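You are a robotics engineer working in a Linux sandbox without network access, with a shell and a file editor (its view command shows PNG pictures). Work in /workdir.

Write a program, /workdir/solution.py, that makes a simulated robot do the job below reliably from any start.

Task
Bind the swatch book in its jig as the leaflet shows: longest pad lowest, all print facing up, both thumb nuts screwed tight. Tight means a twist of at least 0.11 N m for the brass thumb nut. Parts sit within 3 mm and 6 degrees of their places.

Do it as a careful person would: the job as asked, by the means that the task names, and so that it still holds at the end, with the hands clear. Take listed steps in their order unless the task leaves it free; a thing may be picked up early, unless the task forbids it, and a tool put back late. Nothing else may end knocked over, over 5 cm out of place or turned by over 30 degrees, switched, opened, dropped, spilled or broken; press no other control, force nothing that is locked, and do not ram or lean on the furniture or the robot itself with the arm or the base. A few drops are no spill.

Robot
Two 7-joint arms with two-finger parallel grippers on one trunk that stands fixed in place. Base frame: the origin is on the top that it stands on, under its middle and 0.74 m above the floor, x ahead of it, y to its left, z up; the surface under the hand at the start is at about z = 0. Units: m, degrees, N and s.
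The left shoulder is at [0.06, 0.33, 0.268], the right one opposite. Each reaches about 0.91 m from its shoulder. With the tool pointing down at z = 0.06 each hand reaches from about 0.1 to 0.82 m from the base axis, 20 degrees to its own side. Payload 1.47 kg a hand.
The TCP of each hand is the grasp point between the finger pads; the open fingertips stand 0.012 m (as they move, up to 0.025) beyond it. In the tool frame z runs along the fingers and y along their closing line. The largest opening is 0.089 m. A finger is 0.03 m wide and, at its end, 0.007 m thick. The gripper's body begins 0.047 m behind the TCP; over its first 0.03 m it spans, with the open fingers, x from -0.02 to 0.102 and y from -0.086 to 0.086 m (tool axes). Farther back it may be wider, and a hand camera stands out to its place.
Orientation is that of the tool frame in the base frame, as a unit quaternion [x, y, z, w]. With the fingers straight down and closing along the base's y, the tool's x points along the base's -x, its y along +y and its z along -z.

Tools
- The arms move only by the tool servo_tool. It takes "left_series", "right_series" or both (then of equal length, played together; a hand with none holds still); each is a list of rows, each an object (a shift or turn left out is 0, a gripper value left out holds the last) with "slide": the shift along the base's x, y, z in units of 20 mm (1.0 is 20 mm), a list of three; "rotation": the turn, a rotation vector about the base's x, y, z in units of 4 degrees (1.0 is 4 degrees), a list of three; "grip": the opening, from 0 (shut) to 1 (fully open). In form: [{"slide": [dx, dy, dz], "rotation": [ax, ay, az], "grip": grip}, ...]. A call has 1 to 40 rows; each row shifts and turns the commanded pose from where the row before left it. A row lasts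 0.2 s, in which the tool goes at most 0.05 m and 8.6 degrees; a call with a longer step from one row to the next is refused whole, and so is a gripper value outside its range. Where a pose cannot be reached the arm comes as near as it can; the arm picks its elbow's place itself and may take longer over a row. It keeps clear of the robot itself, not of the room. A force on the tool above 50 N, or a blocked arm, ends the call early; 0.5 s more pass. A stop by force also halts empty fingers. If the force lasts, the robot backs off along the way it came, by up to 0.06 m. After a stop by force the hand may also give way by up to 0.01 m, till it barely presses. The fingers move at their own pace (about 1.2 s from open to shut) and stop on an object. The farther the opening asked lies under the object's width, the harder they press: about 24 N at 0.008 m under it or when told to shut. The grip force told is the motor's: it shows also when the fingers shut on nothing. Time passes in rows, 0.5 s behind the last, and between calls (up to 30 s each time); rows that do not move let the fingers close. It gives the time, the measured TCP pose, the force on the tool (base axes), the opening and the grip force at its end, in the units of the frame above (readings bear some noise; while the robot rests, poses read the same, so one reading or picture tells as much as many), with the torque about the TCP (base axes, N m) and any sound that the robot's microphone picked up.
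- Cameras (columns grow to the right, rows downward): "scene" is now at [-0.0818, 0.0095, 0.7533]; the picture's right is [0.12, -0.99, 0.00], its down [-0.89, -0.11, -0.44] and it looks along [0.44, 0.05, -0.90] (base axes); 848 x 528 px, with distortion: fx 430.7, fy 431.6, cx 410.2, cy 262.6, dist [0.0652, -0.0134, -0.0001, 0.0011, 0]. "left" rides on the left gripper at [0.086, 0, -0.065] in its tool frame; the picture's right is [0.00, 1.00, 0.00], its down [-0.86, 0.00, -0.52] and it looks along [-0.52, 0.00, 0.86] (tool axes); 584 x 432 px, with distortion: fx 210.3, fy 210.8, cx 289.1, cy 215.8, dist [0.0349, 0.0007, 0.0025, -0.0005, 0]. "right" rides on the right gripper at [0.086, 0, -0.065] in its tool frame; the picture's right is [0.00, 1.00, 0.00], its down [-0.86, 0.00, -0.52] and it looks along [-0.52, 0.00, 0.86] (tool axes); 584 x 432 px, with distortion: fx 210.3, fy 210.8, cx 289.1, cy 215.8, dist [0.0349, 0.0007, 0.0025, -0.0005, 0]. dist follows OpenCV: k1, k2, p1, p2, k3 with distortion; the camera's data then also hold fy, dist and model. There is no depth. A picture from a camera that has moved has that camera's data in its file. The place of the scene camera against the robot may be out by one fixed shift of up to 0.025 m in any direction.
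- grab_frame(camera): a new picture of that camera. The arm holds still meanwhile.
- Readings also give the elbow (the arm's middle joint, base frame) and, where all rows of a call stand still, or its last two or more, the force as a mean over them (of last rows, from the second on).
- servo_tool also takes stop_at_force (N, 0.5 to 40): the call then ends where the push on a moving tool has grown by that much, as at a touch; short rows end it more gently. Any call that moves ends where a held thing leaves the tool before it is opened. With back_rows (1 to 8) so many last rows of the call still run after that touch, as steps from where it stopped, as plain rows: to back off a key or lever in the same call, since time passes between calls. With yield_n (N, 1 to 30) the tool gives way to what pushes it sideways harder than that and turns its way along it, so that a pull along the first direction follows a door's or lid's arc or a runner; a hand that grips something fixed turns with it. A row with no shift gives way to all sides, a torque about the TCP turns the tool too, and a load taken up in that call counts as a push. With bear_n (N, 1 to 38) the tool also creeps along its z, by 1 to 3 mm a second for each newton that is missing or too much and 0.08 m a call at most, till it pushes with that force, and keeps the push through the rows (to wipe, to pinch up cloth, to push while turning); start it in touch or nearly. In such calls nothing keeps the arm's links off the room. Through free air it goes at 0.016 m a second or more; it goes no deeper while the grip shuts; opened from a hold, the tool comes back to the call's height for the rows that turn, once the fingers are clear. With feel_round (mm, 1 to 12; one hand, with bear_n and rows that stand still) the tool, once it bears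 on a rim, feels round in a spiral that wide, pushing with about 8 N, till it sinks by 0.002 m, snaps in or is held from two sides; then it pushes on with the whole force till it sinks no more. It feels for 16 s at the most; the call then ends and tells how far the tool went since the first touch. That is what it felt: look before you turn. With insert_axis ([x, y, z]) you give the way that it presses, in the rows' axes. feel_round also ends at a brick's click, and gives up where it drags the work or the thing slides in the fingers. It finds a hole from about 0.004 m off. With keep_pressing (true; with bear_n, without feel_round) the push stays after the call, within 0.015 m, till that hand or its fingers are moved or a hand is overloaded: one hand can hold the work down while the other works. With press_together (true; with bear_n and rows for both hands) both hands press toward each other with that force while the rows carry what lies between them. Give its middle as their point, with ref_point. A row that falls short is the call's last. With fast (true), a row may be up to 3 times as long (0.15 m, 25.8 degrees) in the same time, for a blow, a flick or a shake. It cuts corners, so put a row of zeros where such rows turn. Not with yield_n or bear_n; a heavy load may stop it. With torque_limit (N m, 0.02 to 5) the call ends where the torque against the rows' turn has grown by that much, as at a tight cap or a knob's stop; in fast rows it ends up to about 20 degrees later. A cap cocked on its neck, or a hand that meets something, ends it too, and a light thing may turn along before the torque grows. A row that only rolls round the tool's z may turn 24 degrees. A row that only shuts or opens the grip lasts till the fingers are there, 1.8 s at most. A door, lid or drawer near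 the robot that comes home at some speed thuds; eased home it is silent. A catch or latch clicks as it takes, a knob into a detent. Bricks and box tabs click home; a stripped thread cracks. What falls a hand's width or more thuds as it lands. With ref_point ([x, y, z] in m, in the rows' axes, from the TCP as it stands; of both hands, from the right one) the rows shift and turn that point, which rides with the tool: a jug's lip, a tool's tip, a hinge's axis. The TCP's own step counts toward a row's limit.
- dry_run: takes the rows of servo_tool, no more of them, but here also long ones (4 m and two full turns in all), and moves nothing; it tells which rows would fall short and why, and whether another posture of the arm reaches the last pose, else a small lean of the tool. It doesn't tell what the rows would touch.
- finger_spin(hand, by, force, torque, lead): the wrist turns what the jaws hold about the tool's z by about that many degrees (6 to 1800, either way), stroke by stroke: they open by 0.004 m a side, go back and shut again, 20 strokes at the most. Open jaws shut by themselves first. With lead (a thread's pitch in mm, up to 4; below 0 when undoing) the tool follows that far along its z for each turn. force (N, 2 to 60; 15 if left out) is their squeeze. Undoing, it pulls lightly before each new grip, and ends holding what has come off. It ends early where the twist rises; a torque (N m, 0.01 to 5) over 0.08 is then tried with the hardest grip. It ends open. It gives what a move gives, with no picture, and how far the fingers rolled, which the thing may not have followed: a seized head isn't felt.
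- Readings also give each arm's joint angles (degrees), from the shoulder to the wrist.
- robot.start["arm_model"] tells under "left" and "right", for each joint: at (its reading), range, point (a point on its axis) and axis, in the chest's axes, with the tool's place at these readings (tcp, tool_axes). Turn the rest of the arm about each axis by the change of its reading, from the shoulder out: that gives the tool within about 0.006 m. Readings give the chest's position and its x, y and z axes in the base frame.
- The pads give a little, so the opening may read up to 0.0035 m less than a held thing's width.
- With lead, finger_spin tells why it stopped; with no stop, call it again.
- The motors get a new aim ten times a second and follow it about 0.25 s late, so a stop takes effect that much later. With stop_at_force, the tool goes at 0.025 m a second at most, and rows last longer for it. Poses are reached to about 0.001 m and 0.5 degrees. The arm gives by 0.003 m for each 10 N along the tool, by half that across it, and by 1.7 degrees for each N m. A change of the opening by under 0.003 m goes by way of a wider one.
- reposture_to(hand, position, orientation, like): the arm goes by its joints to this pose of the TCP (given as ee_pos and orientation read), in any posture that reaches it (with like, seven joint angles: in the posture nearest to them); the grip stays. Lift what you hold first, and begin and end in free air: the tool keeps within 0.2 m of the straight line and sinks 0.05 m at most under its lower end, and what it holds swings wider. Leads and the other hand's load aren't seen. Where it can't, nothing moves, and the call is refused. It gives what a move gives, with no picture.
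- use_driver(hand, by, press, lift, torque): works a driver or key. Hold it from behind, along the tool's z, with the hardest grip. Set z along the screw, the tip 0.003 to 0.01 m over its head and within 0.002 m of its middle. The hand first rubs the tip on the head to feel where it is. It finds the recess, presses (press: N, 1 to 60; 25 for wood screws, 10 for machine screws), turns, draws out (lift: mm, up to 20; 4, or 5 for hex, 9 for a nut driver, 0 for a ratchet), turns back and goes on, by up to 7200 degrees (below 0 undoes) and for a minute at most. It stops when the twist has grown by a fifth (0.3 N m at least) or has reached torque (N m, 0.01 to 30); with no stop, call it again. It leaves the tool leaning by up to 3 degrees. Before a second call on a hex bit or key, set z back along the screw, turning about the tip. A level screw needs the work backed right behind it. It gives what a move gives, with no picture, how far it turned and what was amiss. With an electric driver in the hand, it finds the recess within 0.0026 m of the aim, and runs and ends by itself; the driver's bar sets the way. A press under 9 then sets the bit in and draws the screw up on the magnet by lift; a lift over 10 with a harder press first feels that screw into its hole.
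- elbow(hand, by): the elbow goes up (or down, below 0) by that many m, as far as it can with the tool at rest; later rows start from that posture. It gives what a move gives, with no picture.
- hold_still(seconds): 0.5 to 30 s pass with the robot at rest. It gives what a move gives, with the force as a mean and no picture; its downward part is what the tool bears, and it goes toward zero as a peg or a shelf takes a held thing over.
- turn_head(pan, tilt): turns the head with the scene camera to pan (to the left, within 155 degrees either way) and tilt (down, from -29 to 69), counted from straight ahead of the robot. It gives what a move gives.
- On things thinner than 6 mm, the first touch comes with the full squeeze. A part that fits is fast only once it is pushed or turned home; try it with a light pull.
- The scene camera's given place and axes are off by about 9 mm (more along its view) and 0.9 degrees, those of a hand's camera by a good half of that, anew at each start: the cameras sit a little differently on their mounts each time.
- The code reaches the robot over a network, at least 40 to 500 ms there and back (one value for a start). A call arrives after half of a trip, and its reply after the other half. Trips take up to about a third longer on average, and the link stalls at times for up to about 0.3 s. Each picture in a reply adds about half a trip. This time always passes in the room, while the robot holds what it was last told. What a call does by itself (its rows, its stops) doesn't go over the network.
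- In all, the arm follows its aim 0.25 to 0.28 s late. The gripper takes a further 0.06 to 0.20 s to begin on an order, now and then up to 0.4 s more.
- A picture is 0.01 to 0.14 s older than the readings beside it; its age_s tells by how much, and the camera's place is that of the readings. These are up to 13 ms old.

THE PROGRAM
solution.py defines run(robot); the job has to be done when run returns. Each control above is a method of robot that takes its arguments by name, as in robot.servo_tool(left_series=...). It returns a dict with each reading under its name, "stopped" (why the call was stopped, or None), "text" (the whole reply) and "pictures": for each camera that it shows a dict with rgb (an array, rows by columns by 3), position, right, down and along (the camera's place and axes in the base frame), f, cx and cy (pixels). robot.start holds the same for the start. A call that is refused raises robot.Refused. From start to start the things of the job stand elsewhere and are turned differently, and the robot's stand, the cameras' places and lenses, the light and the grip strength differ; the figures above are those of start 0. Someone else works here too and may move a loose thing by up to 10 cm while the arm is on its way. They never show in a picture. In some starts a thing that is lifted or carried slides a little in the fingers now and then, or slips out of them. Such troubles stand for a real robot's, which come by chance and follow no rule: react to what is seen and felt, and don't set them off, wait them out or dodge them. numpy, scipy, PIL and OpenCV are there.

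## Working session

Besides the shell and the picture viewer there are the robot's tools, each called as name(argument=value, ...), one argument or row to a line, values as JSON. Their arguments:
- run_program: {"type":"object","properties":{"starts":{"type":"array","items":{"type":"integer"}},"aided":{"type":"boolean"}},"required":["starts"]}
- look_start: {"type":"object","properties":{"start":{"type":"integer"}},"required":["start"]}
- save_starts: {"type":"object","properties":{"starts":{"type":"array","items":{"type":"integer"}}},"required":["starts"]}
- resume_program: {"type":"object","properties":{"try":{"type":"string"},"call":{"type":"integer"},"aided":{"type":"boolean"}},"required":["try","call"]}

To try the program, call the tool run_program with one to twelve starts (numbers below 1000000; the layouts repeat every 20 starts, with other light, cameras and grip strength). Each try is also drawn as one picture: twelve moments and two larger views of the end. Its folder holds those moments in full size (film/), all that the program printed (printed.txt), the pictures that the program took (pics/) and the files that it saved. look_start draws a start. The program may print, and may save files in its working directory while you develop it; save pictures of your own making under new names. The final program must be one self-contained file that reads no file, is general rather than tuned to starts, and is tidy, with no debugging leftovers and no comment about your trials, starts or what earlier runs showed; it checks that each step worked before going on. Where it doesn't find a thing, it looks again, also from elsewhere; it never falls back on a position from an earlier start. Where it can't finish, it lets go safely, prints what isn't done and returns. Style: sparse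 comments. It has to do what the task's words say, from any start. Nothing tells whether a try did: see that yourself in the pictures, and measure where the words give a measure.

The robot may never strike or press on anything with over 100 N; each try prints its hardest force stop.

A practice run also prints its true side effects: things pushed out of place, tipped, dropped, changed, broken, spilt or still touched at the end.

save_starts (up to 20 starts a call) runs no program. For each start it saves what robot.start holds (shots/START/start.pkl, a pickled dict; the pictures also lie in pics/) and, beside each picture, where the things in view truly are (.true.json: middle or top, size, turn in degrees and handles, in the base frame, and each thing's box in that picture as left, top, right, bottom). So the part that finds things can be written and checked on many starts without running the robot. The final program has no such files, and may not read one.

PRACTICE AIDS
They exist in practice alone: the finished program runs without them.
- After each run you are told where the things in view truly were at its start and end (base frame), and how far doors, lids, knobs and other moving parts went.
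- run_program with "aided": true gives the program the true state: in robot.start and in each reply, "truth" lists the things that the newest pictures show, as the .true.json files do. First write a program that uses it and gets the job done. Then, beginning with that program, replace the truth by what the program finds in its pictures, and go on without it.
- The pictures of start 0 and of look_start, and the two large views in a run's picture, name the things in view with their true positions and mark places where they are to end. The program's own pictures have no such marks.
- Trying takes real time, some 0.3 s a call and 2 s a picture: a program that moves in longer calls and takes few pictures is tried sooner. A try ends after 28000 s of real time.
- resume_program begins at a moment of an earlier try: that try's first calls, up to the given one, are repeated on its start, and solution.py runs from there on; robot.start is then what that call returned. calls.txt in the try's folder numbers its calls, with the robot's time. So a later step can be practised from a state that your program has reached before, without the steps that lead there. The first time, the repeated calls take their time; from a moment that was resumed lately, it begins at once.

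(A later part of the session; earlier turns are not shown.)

```bash
cd /workdir; ls; cat build.sh; wc -l src/*; cat src/1_vision.py
```

```text
build.sh
dev
pics
runs
shots
solution.py
src
src_v1
src_v2
src_v3
start0
v
#!/bin/bash
# build.sh [final|extra.py]
cd /workdir
if [ "$1" = final ]; then cat src/*.py | grep -v '#D$' > solution.py; else cat src/*.py dev/debug.py $1 > solution.py; fi
python3 -c "import solution"
  414 src/1_vision.py
  179 src/2_arm.py
  940 src/3_job.py
 1533 total
"""Binds the swatch book: six pads and the front cover go on the posts, then both thumb nuts are screwed tight."""
from collections import namedtuple
from functools import cached_property
from itertools import combinations, product

import cv2
import numpy as np
from numpy.linalg import inv
from scipy.optimize import linprog
from scipy.spatial.transform import Rotation

# A plate's frame lies on its top face midway between the holes; x points to the near end.
Plate = namedtuple('Plate', 'name length thickness hue saturation')
PLATES = [
    Plate('purple pad', 0.204, 0.0045, 270, 0.34),
    Plate('blue pad', 0.185, 0.0045, 215, 0.56),
    Plate('green pad', 0.166, 0.0045, 151, 0.38),
    Plate('yellow pad', 0.147, 0.0045, 42, 0.56),
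    Plate('orange pad', 0.128, 0.0045, 19, 0.56),
    Plate('pink pad', 0.109, 0.0045, 340, 0.24),
    Plate('front cover', 0.090, 0.003, 219, 0.35),
]
BACK_COVER = Plate('back cover', 0.210, 0.003, 219, 0.35)
WIDTH, HOLE_INSET, HOLE_SIDE, HOLE_RADIUS = 0.058, 0.016, 0.019, 0.0032
REST_TOP, BACK_COVER_TOP, POST_LENGTH = 0.012, 0.011, 0.037
POST_TIP = [(0.0025, -0.007), (0.0025, -0.0008), (0.0017, 0.0)]
NUT_HEIGHT, NUT_WIDTH = 0.013, 0.0165
# A nut's frame lies in its middle; z points to its closed top.
NUT_PROFILE = [(0.0082, -0.0065), (0.0082, 0.0057), (0.0074, 0.0065)]


def pose(shift=(0, 0, 0), turn=(0, 0, 0)):
    """A 4x4 pose from a shift in m and a rotation vector in degrees."""
    T = np.eye(4)
    T[:3, :3] = Rotation.from_rotvec(turn, degrees=True).as_matrix()
    T[:3, 3] = shift
    return T


def level(x, y, z, yaw):
    return pose((x, y, z), (0, 0, yaw))


def apply(T, points):
    return np.asarray(points, float) @ T[:3, :3].T + T[:3, 3]


def turn_of(T):
    return Rotation.from_matrix(T[:3, :3]).as_rotvec(degrees=True)


def bearing(vector):
    return np.degrees(np.arctan2(vector[1], vector[0]))


def yaw_of(T):
    return bearing(T[:, 0])


def tilt_of(T):
    return np.degrees(np.arccos(min(1.0, abs(T[2, 2]))))


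def wrap(angle):
    return (angle + 180) % 360 - 180


def heading(angle):
    return np.array([np.cos(np.radians(angle)), np.sin(np.radians(angle))])


def distance(a, b):
    return np.linalg.norm(np.subtract(a[:2], b[:2]))


def ramp(value, low, high):
    return np.clip((value - low) / (high - low), 0, 1)


def middle_of(plate):
    return np.array([HOLE_INSET - plate.length / 2, 0, 0])


def corners_of(plate):
    tail = HOLE_INSET - plate.length
    return np.array([[x, y * WIDTH / 2, 0] for x, y in ((HOLE_INSET, -1), (HOLE_INSET, 1), (tail, 1), (tail, -1))])


def sample(image, pixels):
    pixels = pixels.astype(np.float32)
    return cv2.remap(image, pixels[..., 0], pixels[..., 1], cv2.INTER_LINEAR, borderMode=cv2.BORDER_REPLICATE)


class View:
    """A picture and its camera; mount is the camera's true pose against the one that the robot gives."""

    def __init__(self, picture, mount=np.eye(4)):
        self.rgb = picture['rgb']
        self.clear = np.ones(self.rgb.shape[:2], np.uint8)
        self.size = np.array(self.rgb.shape[1::-1])
        self.given = pose(picture['position'])
        u, _, vt = np.linalg.svd(np.array([picture['right'], picture['down'], picture['along']], float).T)
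        self.given[:3, :3] = u @ vt
        self.camera = self.given @ mount
        self.focal = np.array([picture['f'], picture.get('fy', picture['f'])])
        self.centre = np.array([picture['cx'], picture['cy']])
        self.dist = np.array(picture.get('dist', np.zeros(5)), float)
        self.likenesses = {}

    def project(self, points):
        c = (np.asarray(points) - self.camera[:3, 3]) @ self.camera[:3, :3]
        x, y = (np.clip(c[..., i] / np.maximum(c[..., 2], 1e-3), -1.7, 1.7) for i in (0, 1))
        k1, k2, p1, p2, k3 = self.dist
        r2 = x * x + y * y
        gain = 1 + r2 * (k1 + r2 * (k2 + r2 * k3))
        bent = np.stack([x * gain + 2 * p1 * x * y + p2 * (r2 + 2 * x * x),
                         y * gain + p1 * (r2 + 2 * y * y) + 2 * p2 * x * y], -1)
        return bent * self.focal + self.centre

    def straighten(self, pixels):
        bent = (np.asarray(pixels, float).reshape(-1, 1, 2) - self.centre) / self.focal
        return cv2.undistortPoints(bent, np.eye(3), self.dist).reshape(-1, 2)

    def on_plane(self, pixels, z):
        xy = self.straighten(pixels)
        rays = np.c_[xy, np.ones(len(xy))] @ self.camera[:3, :3].T
        return self.camera[:3, 3] + rays * ((z - self.camera[2, 3]) / np.minimum(rays[:, 2], -1e-3))[:, None]

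    def shows(self, pixels, margin=4):
        return np.all((pixels > margin) & (pixels < self.size - 1 - margin), axis=-1)

    def hide(self, solid):
        cv2.fillConvexPoly(self.clear, cv2.convexHull(self.project(solid).round().astype(np.int32)), 0)

    @cached_property
    def colour(self):
        """The picture scaled so that the table is white."""
        image = cv2.GaussianBlur(self.rgb.astype(np.float32), (0, 0), 0.6)
        some = image[::4, ::4].reshape(-1, 3)
        some = some[some.mean(1) >= np.percentile(some.mean(1), 55)]
        white = np.ones(3)
        for limit in (0.22, 0.1, 0.06):
            ratio = some / white + 1e-6
            tint = np.ptp(ratio, axis=1) / ratio.mean(1)
            white = np.median(some[tint <= max(limit, np.percentile(tint, 20))], axis=0)
        return (image / np.maximum(white, 1)).astype(np.float32)

    @cached_property
    def hsv(self):
        return cv2.split(cv2.cvtColor(self.colour, cv2.COLOR_RGB2HSV))

    @cached_property
    def gold(self):
        return self.colour[..., :2].mean(2, keepdims=True) - self.colour[..., 2:]

    @cached_property
    def brass(self):
        hue, saturation, _ = self.hsv
        return (ramp(abs(wrap(hue - 41)), 22, 12) * ramp(saturation, 0.12, 0.36)).astype(np.float32)

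    def likeness(self, plate):
        """How much each pixel has the plate's colour, from 0 to 1."""
        if plate not in self.likenesses:
            hue, saturation, value = self.hsv
            like = ramp(abs(wrap(hue - plate.hue)), 20, 9) * ramp(saturation / plate.saturation, 0.5, 0.8)
            if 'cover' in plate.name:
                like *= ramp(saturation, 0.54, 0.46) * ramp(value, 0.75, 0.65)
            elif 'blue' in plate.name:
                like *= ramp(saturation, 0.36, 0.48)
            self.likenesses[plate] = like.astype(np.float32)
        return self.likenesses[plate]


# Points of a model, where their edges lie in the picture, the outward normals there, and whether each was found.
Edges = namedtuple('Edges', 'points pixels normals found group')


def trace(view, image, like, pixels, normals, reach, contrast=0.9):
    """The likeliest edge along each normal: sharper than a shadow's, with the thing's colour inside and not outside."""
    steps = np.arange(-reach - 3.5, reach + 3.6, 0.5)
    lines = pixels[:, None] + steps[:, None] * normals[:, None]
    profile = sample(image, lines).reshape(*lines.shape[:2], -1)
    alike = sample(like, lines)
    change = profile[:, 7:-5] - profile[:, 5:-7]
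    slope = np.linalg.norm(change, axis=2)
    before, here, after = slope[:, :-2], slope[:, 1:-1], slope[:, 2:]
    sharp = np.linalg.norm(change[:, 1:-1] - (profile[:, 12:-2] - profile[:, 2:-12]) / 5, axis=2)
    inner, outer, steps = alike[:, 2:-12], alike[:, 12:-2], steps[7:-7]
    score = sharp * ((here >= before) & (here > after) & (here > 0.015)) * (0.1 + inner) * (1 - contrast * outer)
    best = np.arange(len(pixels)), (score / (1 + (steps / (2 * reach)) ** 2)).argmax(1)
    bend = np.minimum(before[best] - 2 * here[best] + after[best], -1e-6)
    offset = steps[best[1]] + np.clip(0.25 * (before[best] - after[best]) / bend, -0.5, 0.5)
    return pixels + offset[:, None] * normals, score[best] > 0


def rim_edges(view, T, plate, points, outward, reach, group, contrast=0.9):
    pixels = view.project(apply(T, points))
    along = view.project(apply(T, points + 1e-4 * np.cross(outward, [0, 0, 1]))) - pixels
    normals = along[:, ::-1] * [1, -1] / np.maximum(np.linalg.norm(along, axis=1, keepdims=True), 1e-9)
    normals *= np.sign(((view.project(apply(T, points + 1e-4 * outward)) - pixels) * normals).sum(1))[:, None]
    keep = view.shows(pixels)
    if not keep.any():
        return []
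    image = view.gold if plate == BACK_COVER else view.colour
    measured, found = trace(view, image, view.likeness(plate), pixels[keep], normals[keep], reach, contrast)
    return [Edges(points[keep], measured, normals[keep], found, group)]


def plate_edges(view, T, plate, reach, holes=True, fingers=np.inf):
    """The outline and holes of a plate, without what lies between fingers that grip it at that x."""
    eye = apply(inv(T), view.camera[:3, 3])
    corners = corners_of(plate)
    edges = []
    for a, b, group in zip(corners, np.roll(corners, -1, 0), ('head', 'side', 'tail', 'side')):
        if group == 'tail' and 'pad' in plate.name:  # the print runs too close to that edge
            continue
        outward = np.cross(b - a, [0, 0, 1]) / np.linalg.norm(b - a)
        points = a + np.linspace(0.04, 0.96, 30 if group == 'side' else 18)[:, None] * (b - a)
        if group == 'side':
            points = points[abs(points[:, 0] - fingers) > 0.017]
        if (eye - a) @ outward > 0 and plate != BACK_COVER:
            points[:, 2] -= plate.thickness
        contrast = 0.5 if 'cover' in plate.name else 0.9
        edges += rim_edges(view, T, plate, points, np.tile(outward, (len(points), 1)), reach, group, contrast)
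    if holes and reach <= 2.5:
        ring = np.array([[*heading(a), 0] for a in range(0, 360, 18)])
        points = np.vstack([[0, side * HOLE_SIDE, 0] + HOLE_RADIUS * ring for side in (-1, 1)])
        edges += rim_edges(view, T, plate, points, -np.vstack([ring, ring]), min(reach, 1.5), 'holes', 0.0)
    return edges


def rings(profile):
    return np.array([[*(radius * heading(a)), z] for radius, z in profile for a in range(0, 360, 12)])


def brass_edges(view, T, solid, reach, group, whole=False):
    """The silhouette of a convex brass piece, without its foot unless the whole is asked for."""
    flat = view.project(apply(T, solid))
    if not view.shows(flat).all():
        return []
    hull = cv2.convexHull(flat.astype(np.float32), returnPoints=False).ravel()
    foot = (solid[:, 2] == solid[:, 2].min()) & (not whole)
    points, normals = [], []
    for i, j in zip(hull, np.roll(hull, -1)):
        length = np.linalg.norm(flat[j] - flat[i])
        if length < 0.05 or foot[i] and foot[j]:
            continue
        normal = (flat[j] - flat[i])[::-1] * [1, -1] / length
        count = max(1, int(length / 1.5))
        for share in (np.arange(count) + 0.5) / count:
            points.append(solid[i] + share * (solid[j] - solid[i]))
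            normals.append(normal * np.sign(normal @ (flat[i] - flat.mean(0))))
    if not points:
        return []
    points, normals = np.array(points), np.array(normals)
    measured, found = trace(view, view.gold, view.brass, view.project(apply(T, points)), normals, reach)
    return [Edges(points, measured, normals, found, group)]


def post_edges(view, T, reach, top=(0, 0, 0)):
    return brass_edges(view, T, rings(POST_TIP) + top, reach, 'posts')


def both_posts_edges(view, T, reach):
    return [edges for side in (-1, 1) for edges in post_edges(view, T, reach, [0, side * HOLE_SIDE, POST_LENGTH])]


def jig_edges(view, T, reach):
    posts = both_posts_edges(view, T, reach) if reach <= 4 else []
    return plate_edges(view, T, BACK_COVER, reach, holes=False) + posts


def nut_edges(view, T, reach):
    return brass_edges(view, T, rings(NUT_PROFILE), reach, 'nut')


def whole_nut_edges(view, T, reach):
    return brass_edges(view, T, rings(NUT_PROFILE), reach, 'nut', whole=True)


# support: for each group of edges, the share that lies where the fitted model has it.
Fit = namedtuple('Fit', 'pose support mount')


def fit(views, edges_of, start, slack, reaches, calibrate=False):
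    """Moves a model from start, by about slack (m, degrees; own axes), till its edges meet those in the views."""
    mount = inv(views[0].given) @ views[0].camera
    sigma = np.r_[slack, 0.4, 0.4, 0.006, 0.006, 0.01, [1.0] * 3][:14 if calibrate else 8]
    x = np.zeros(len(sigma))

    def unpack(x):
        v = x * sigma
        moved = mount @ pose(v[8:11], v[11:14]) if calibrate else mount
        for view in views:
            view.camera = view.given @ moved
        return start @ pose(v[:3], v[3:6]), v[6:8], moved

    def misses(x, traced):
        T, swell, _ = unpack(x)
        return np.concatenate([((view.project(apply(T, e.points)) - e.pixels) * e.normals).sum(1)
                               + swell[int(e.group in ('posts', 'holes'))] for view, e in traced])

    for reach in reaches:
        T = unpack(x)[0]
        traced = [(view, e) for view in views for e in edges_of(view, T, reach)]
        if not traced:
            return Fit(start, {}, unpack(0 * x)[2])
        found = np.concatenate([e.found for _, e in traced])
        for scale in (0.6, 0.3, 0.2, 0.2):
            miss = misses(x, traced)
            slopes = np.array([misses(x + step, traced) - miss for step in np.eye(len(x)) * 1e-3]).T / 1e-3
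            weights = found / (1 + (miss / (scale * reach)) ** 2) / max(0.8, 0.4 * reach) ** 2
            x = x - np.linalg.solve(slopes.T * weights @ slopes + np.eye(len(x)), slopes.T @ (weights * miss) + x)
    good = found & (abs(misses(x, traced)) < 0.8)
    groups = np.concatenate([[e.group] * len(e.points) for _, e in traced])
    T, _, moved = unpack(x)
    return Fit(T, {str(g): float(good[groups == g].mean()) for g in np.unique(groups)}, moved)


def outlines(view, mask, z):
    """The outlines of a mask's patches, laid on the plane at height z, each with its pixels."""
    contours, _ = cv2.findContours(mask.astype(np.uint8), cv2.RETR_EXTERNAL, cv2.CHAIN_APPROX_NONE)
    for contour in contours:
        if len(contour) >= 8:
            xy = view.on_plane(contour, z)[:, :2]
            if np.abs(xy).max() < 0.85:
                yield xy.astype(np.float32), contour


# score: 1 for a whole thing of the right size, less for a piece of one.
Sighting = namedtuple('Sighting', 'score xy yaw outline', defaults=[0.0, None])


def trimmed(mask):
    """The mask, and the mask without the spurs that wider and wider brushes do not get into."""
    mask = cv2.morphologyEx(mask, cv2.MORPH_OPEN, np.ones((3, 3)))
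    cv2.drawContours(mask, cv2.findContours(mask, cv2.RETR_EXTERNAL, cv2.CHAIN_APPROX_SIMPLE)[0], -1, 1, -1)
    disc = lambda radius: cv2.getStructuringElement(cv2.MORPH_ELLIPSE, (2 * radius + 1,) * 2)
    return [mask & cv2.dilate(cv2.erode(mask, disc(radius)), disc(7 * radius // 4)) for radius in (0, 4, 10)]


def sight_plates(view, plate, z):
    sightings = []
    for mask in trimmed((view.likeness(plate) > 0.5) * view.clear):
        for xy, contour in outlines(view, mask, z):
            centre, (length, width), yaw = cv2.minAreaRect(xy)
            if length < width:
                length, width, yaw = width, length, yaw + 90
            area = cv2.contourArea(xy)
            if area > 0.12 * plate.length * WIDTH and length < 1.5 * plate.length and width < 2 * WIDTH:
                misfit = abs(length / plate.length - 1) + abs(width / WIDTH - 1) / 2 + (1 - area / (length * width))
                pictured = ramp(centre[0], 0.52, 0.6)  # so far ahead it is more likely a drawing in the leaflet
                sightings.append(Sighting((1 - 0.6 * pictured) / (1 + 2 * misfit), np.array(centre), yaw, contour))
    sightings.sort(key=lambda s: -s.score)
    return [s for i, s in enumerate(sightings) if all(distance(s.xy, other.xy) > 0.025 for other in sightings[:i])]


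def poses_from_corners(view, plate, outline):
    """The poses, face up, that would give a plate the four corners of this outline."""
    hull = cv2.convexHull(outline, clockwise=True)
    polygons = (cv2.approxPolyDP(hull, slack, True) for slack in range(2, 999))
    corners = next(polygon for polygon in polygons if len(polygon) <= 4)
    poses = []
    for first in range(4) if len(corners) == 4 else ():
        seen = np.roll(view.straighten(corners), first, 0)
        solved, turn, shift = cv2.solvePnP(corners_of(plate), seen, np.eye(3), None, flags=cv2.SOLVEPNP_IPPE)
        if solved and np.isfinite(turn).all():
            T = view.camera @ pose(shift.ravel(), np.degrees(turn.ravel()))
            miss = np.abs(view.straighten(view.project(apply(T, corners_of(plate)))) - seen).max()
            if T[2, 2] > 0.4 and -0.04 < T[2, 3] < 0.12 and miss < 0.06:
                poses.append(T)
    return poses


def sight_nuts(view):
    """Brass patches of a nut's size; the higher limits of saturation part a nut from wood beside it."""
    _, saturation, _ = view.hsv
    sightings = []
    for limit in (0.0, 0.45, 0.55):
        mask = ((view.brass > 0.7) & (saturation > limit)).astype(np.uint8)
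        mask = cv2.morphologyEx(mask, cv2.MORPH_CLOSE, np.ones((3, 3)))
        mask = cv2.morphologyEx(mask, cv2.MORPH_OPEN, np.ones((3, 3))) if limit else mask
        for xy, contour in outlines(view, mask, NUT_HEIGHT / 2):
            centre, sides, _ = cv2.minAreaRect(xy)
            nut_sized = 0.008 < min(sides) < 0.028 and max(sides) < 0.04
            if nut_sized and all(distance(seen.xy, centre) > 0.008 for seen in sightings):
                depth = np.percentile(saturation[cv2.drawContours(np.zeros_like(mask), [contour], 0, 1, -1) > 0], 85)
                score = min(1.0, depth / 0.5) / (1 + 3 * abs(min(sides) / NUT_WIDTH - 1))
                if depth > 0.36:
                    sightings.append(Sighting(score, np.array(centre), 0.0, contour))
    return sorted(sightings, key=lambda s: -s.score)


def ray_to(view, seen, heights):
    return view.on_plane(seen.outline.mean(0), heights)


def fit_nut(views, middle):
    """The fit of a nut that stands or lies at a place; which end is its top is left open."""
    fits = [fit(views, whole_nut_edges, level(*middle, yaw) @ pose(turn=(0, tilt, 0)),
                [0.003, 0.003, 0.003, 20, 12, 0.01], [6, 4, 4, 2.5, 2, 1.5])
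            for yaw, tilt in ((0, 0), (0, 90), (45, 90), (90, 90), (135, 90))]
    return max(fits, key=lambda found: found.support.get('nut', 0))


def top_up(view, T):
    """A nut's pose with z towards its closed top, told by whether the end in sight has the dark hole."""
    T = T if apply(inv(T), view.camera[:3, 3])[2] > 0 else T @ pose(turn=(180, 0, 0))
    near = fit([view], whole_nut_edges, T, [0.002, 0.002, 0.002, 1, 1, 0.01], [4, 2.5, 2, 1.5]).pose
    pixels = view.project(apply(near, rings([(0.001, NUT_HEIGHT / 2), (0.0053, NUT_HEIGHT / 2)]))).reshape(2, -1, 2)
    shades = [sample(image, pixels) for image in (view.hsv[2], view.gold)]
    log('  hole', [round(float(np.median(inner) / np.percentile(outer, 25)), 2) for inner, outer in shades])  #D
    hole = all(np.median(inner) < 0.88 * np.percentile(outer, 25) for inner, outer in shades)
    return T @ pose(turn=(180 * hole, 0, 0))
```

```bash
cd /workdir; cat src/2_arm.py
```

```text
FLIP = pose(turn=(180, 0, 0))
CAMERA = pose((0.086, 0, -0.065), Rotation.from_euler('xyz', (-31.12, 0, 90), degrees=True).as_rotvec(degrees=True))
WIDE, OPEN, NARROW, SHUT = 1.0, 0.82, 0.38, 0.0
TRAVEL_HEIGHT = 0.10
FINGER = np.array([[side * x, y, z] for side in (-1, 1) for x, y, z in
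                   ((0.015, -0.001, 0.001), (0.015, 0.008, 0.001), (0.02, -0.004, -0.075), (0.02, 0.02, -0.075))])
KEEP_OUT = [((0.06, 0.33), 0.225), ((0.06, -0.33), 0.225), ((0, 0), 0.19)]
NUDGES = np.array([length * heading(angle) for length in np.arange(0, 0.35, 0.003) for angle in range(-90, 91, 10)])


def upright(xy, z, yaw):
    """The tool with its fingers down and its camera towards yaw."""
    return level(*xy[:2], z, yaw) @ FLIP


def raised(T, height):
    return pose((0, 0, height)) @ T


def clear_of_robot(xy):
    """The nearest place that is not too close to the arms' bases or the trunk for a hand that points down."""
    spots = np.asarray(xy[:2]) + NUDGES
    free = np.all([np.linalg.norm(spots - centre, axis=1) >= room for centre, room in KEEP_OUT], axis=0)
    return spots[free.argmax()]


def finger_length(gap):
    """How far the fingertips stand beyond the TCP at this opening."""
    return np.interp(gap, [0, 0.016, 0.027, 0.044, 0.058, 0.067, 0.076, 0.089],
                     [0.0245, 0.0254, 0.0253, 0.0238, 0.0217, 0.0197, 0.0169, 0.0123])


def fingertips(T, *gaps):
    """Points on the ends of both fingers at these openings."""
    return apply(T, [[x, side * (gap / 2 + y), finger_length(gap)]
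                     for gap, side, x, y in product(gaps, (-1, 1), np.linspace(-0.015, 0.015, 7), (0, 0.004, 0.008))])


def backed(T, length):
    return T @ pose((0, 0, -length))


def spiral(T, press):
    """A way that circles out from a pose while pressing down a little, so that a hole finds over a ledge."""
    return [pose((*(0.0014 * k / 16 * heading(45 * k)), -press)) @ T for k in range(17)]


class Arm:
    """pose is where the tool is; aim is the commanded pose, about which it scatters from move to move."""

    def __init__(self, robot, side):
        self.robot, self.side = robot, side
        self.sign = 1 if side == 'left' else -1
        self.base = np.array([0.06, 0.33 * self.sign])
        self.mount, self.bias = np.eye(4), np.zeros(3)
        self.parked = False
        self.note(robot.start)

    def note(self, reply, expected=None):
        self.pose = pose(reply[self.side + '_ee_pos'] + self.bias)
        self.pose[:3, :3] = Rotation.from_quat(reply[self.side + '_orientation']).as_matrix()
        self.gap = reply[self.side + '_finger_gap']
        self.force = np.array(reply[self.side + '_contact_force'])
        self.joints = reply[self.side + '_joint angles']
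        self.stopped = reply['stopped']
        if 'sound' in reply['text'] or self.stopped: log('   ', self.side, reply['time_s'], np.round(self.pose[:3, 3], 4), self.force, [l[:110] for l in reply['text'].split('\n') if l.startswith(('sound', 'stopped'))])  #D
        if expected is None or self.stopped or np.abs(self.pose - expected).max() > 0.015:
            self.aim, self.readings = self.pose.copy(), 1
        else:
            miss = (self.pose - expected)[:3, 3]
            fresh = np.linalg.norm((expected - self.aim)[:3, 3]) > 0.025 or np.abs(miss).max() > 0.002
            self.readings = 1.3 if fresh else min(self.readings + 1, 4)
            self.aim = pose(miss / self.readings) @ expected

    def look(self):
        view = View(self.robot.grab_frame(camera=self.side)['pictures'][self.side], self.mount)
        seen = view.given @ inv(CAMERA)
        change = 0.6 * (seen - self.pose)[:3, 3]
        self.bias = self.bias + change
        self.pose = seen
        self.aim[:3, 3] += change
        self.aim[:3, :3] = seen[:3, :3]
        for side in (-1, 1):
            view.hide(apply(seen, (FINGER + [0, self.gap / 2, finger_length(self.gap)]) * [1, side, 1]))
        return view

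    def roll(self, T):
        """The wrist's turn against the plane of the arm."""
        return wrap(yaw_of(T) - bearing(T[:2, 3] - self.base))

    def effort(self, T):
        return distance(T[:, 3], self.base) + 0.1 * ramp(abs(self.roll(T)), 120, 170)

    def rows(self, way, step, turn_step=8):
        rows = []
        for a, b in zip([self.aim, *way], way):
            shift, turn = b[:3, 3] - a[:3, 3], turn_of(b @ inv(a))
            count = int(np.ceil(max(np.linalg.norm(shift) / step, np.linalg.norm(turn) / turn_step, 1e-6)))
            rows += [{'slide': (shift / count / 0.02).tolist(), 'rotation': (turn / count / 4).tolist()}] * count
        return rows

    def servo(self, rows, **options):
        return self.robot.servo_tool(**{self.side + '_series': rows}, **options)

    def move(self, *way, step=0.03, grip=None, **limits):
        """Goes through the poses in straight lines; tells whether it got to the end."""
        rows = self.rows(way, step) + [{}]
        if grip is not None:
            rows[0] = dict(rows[0], grip=grip)
        for first in range(0, len(rows), 40):
            reply = self.servo(rows[first:first + 40], **limits)
            if reply['stopped']:
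                break
        self.note(reply, way[-1])
        self.parked = False
        if not self.stopped and np.abs(self.pose - way[-1])[:3, 3].max() > 0.004: log('    SHORT', self.side, np.round(way[-1][:3, 3], 3), np.round((self.pose - way[-1])[:3, 3], 4), self.joints)  #D
        return not self.stopped and np.linalg.norm((self.pose - way[-1])[:3, 3]) < 0.008

    def rise(self, z=TRAVEL_HEIGHT, **options):
        self.move(raised(self.aim, max(0, z - self.aim[2, 3])), **options)

    def grip(self, opening):
        self.note(self.servo([{'grip': opening}]), self.aim)

    def feel_in(self):
        """Bears down and feels round for a hole; tells whether that came to a stop."""
        self.note(self.servo([{}] * 3, bear_n=8, feel_round=3, insert_axis=[0, 0, -1]))
        return bool(self.stopped)

    def spin(self, by, **options):
        reply = self.robot.finger_spin(hand=self.side, by=by, **options)
        self.note(reply)
        log('  spin', options, reply['fingers rolled'], np.round(self.pose[:3, 3], 4), self.gap)  #D
        return reply['fingers rolled']

    def reaches(self, *way):
        rows = self.rows(way, 0.2, 60)
        text = self.robot.dry_run(**{self.side + '_series': rows})['text']
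        if not text.startswith('every'): log('    dry', self.side, np.round(way[-1][:3, 3], 3), round(yaw_of(way[-1])), text[:140])  #D
        return text.startswith('every row is in reach')

    def route(self, target, floor=lambda xy: TRAVEL_HEIGHT):
        """Up, across around the robot's bases without winding the wrist over its stop, and down to the target."""
        start = self.aim
        first, last = (floor(T[:2, 3]) - T[2, 3] for T in (start, target))
        way = [raised(start, first)] if first > 0.005 else []
        winding = self.roll(target) - self.roll(start)
        count = int(max(distance(start[:, 3], target[:, 3]) / 0.04, abs(winding) / 24))
        for share in np.linspace(0, 1, count + 2)[1:-1]:
            xy = clear_of_robot(start[:2, 3] + share * (target[:2, 3] - start[:2, 3]))
            yaw = self.roll(start) + share * winding + bearing(xy - self.base)
            way.append(upright(xy, floor(xy) - (1 - share) * min(first, 0) - share * min(last, 0), yaw))
        return way + ([raised(target, last)] if last > 0.005 else []) + [target]

    def travel(self, target, **options):
        return self.move(*self.route(target), step=0.045, **options)

    def unfold(self, azimuth, radius, z, roll):
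        """Goes by the joints to a pose in free air, with the elbow up."""
        if self.aim[2, 3] < 0.23 or self.aim[0, 3] > 0.42:
            xy = clear_of_robot([min(self.aim[0, 3], 0.40), self.aim[1, 3]])
            self.travel(upright(xy, max(0.24, self.aim[2, 3]), yaw_of(self.aim)))
        target = upright(self.base + radius * heading(azimuth), z, azimuth + roll)
        like = [float(angle) for angle in (-self.sign * azimuth, 0, 0, 130, 0, 50, self.sign * roll)]
        orientation = Rotation.from_matrix(target[:3, :3]).as_quat().tolist()
        try:
            self.note(self.robot.reposture_to(hand=self.side, position=target[:3, 3].tolist(),
                                              orientation=orientation, like=like))
        except self.robot.Refused:
            log('    REFUSED', self.side, like, self.joints)  #D
            self.travel(target)
        self.parked = False

    def park(self):
        if not self.parked:
            self.unfold(60 * self.sign, 0.40, 0.30, 60)
            self.parked = True
```

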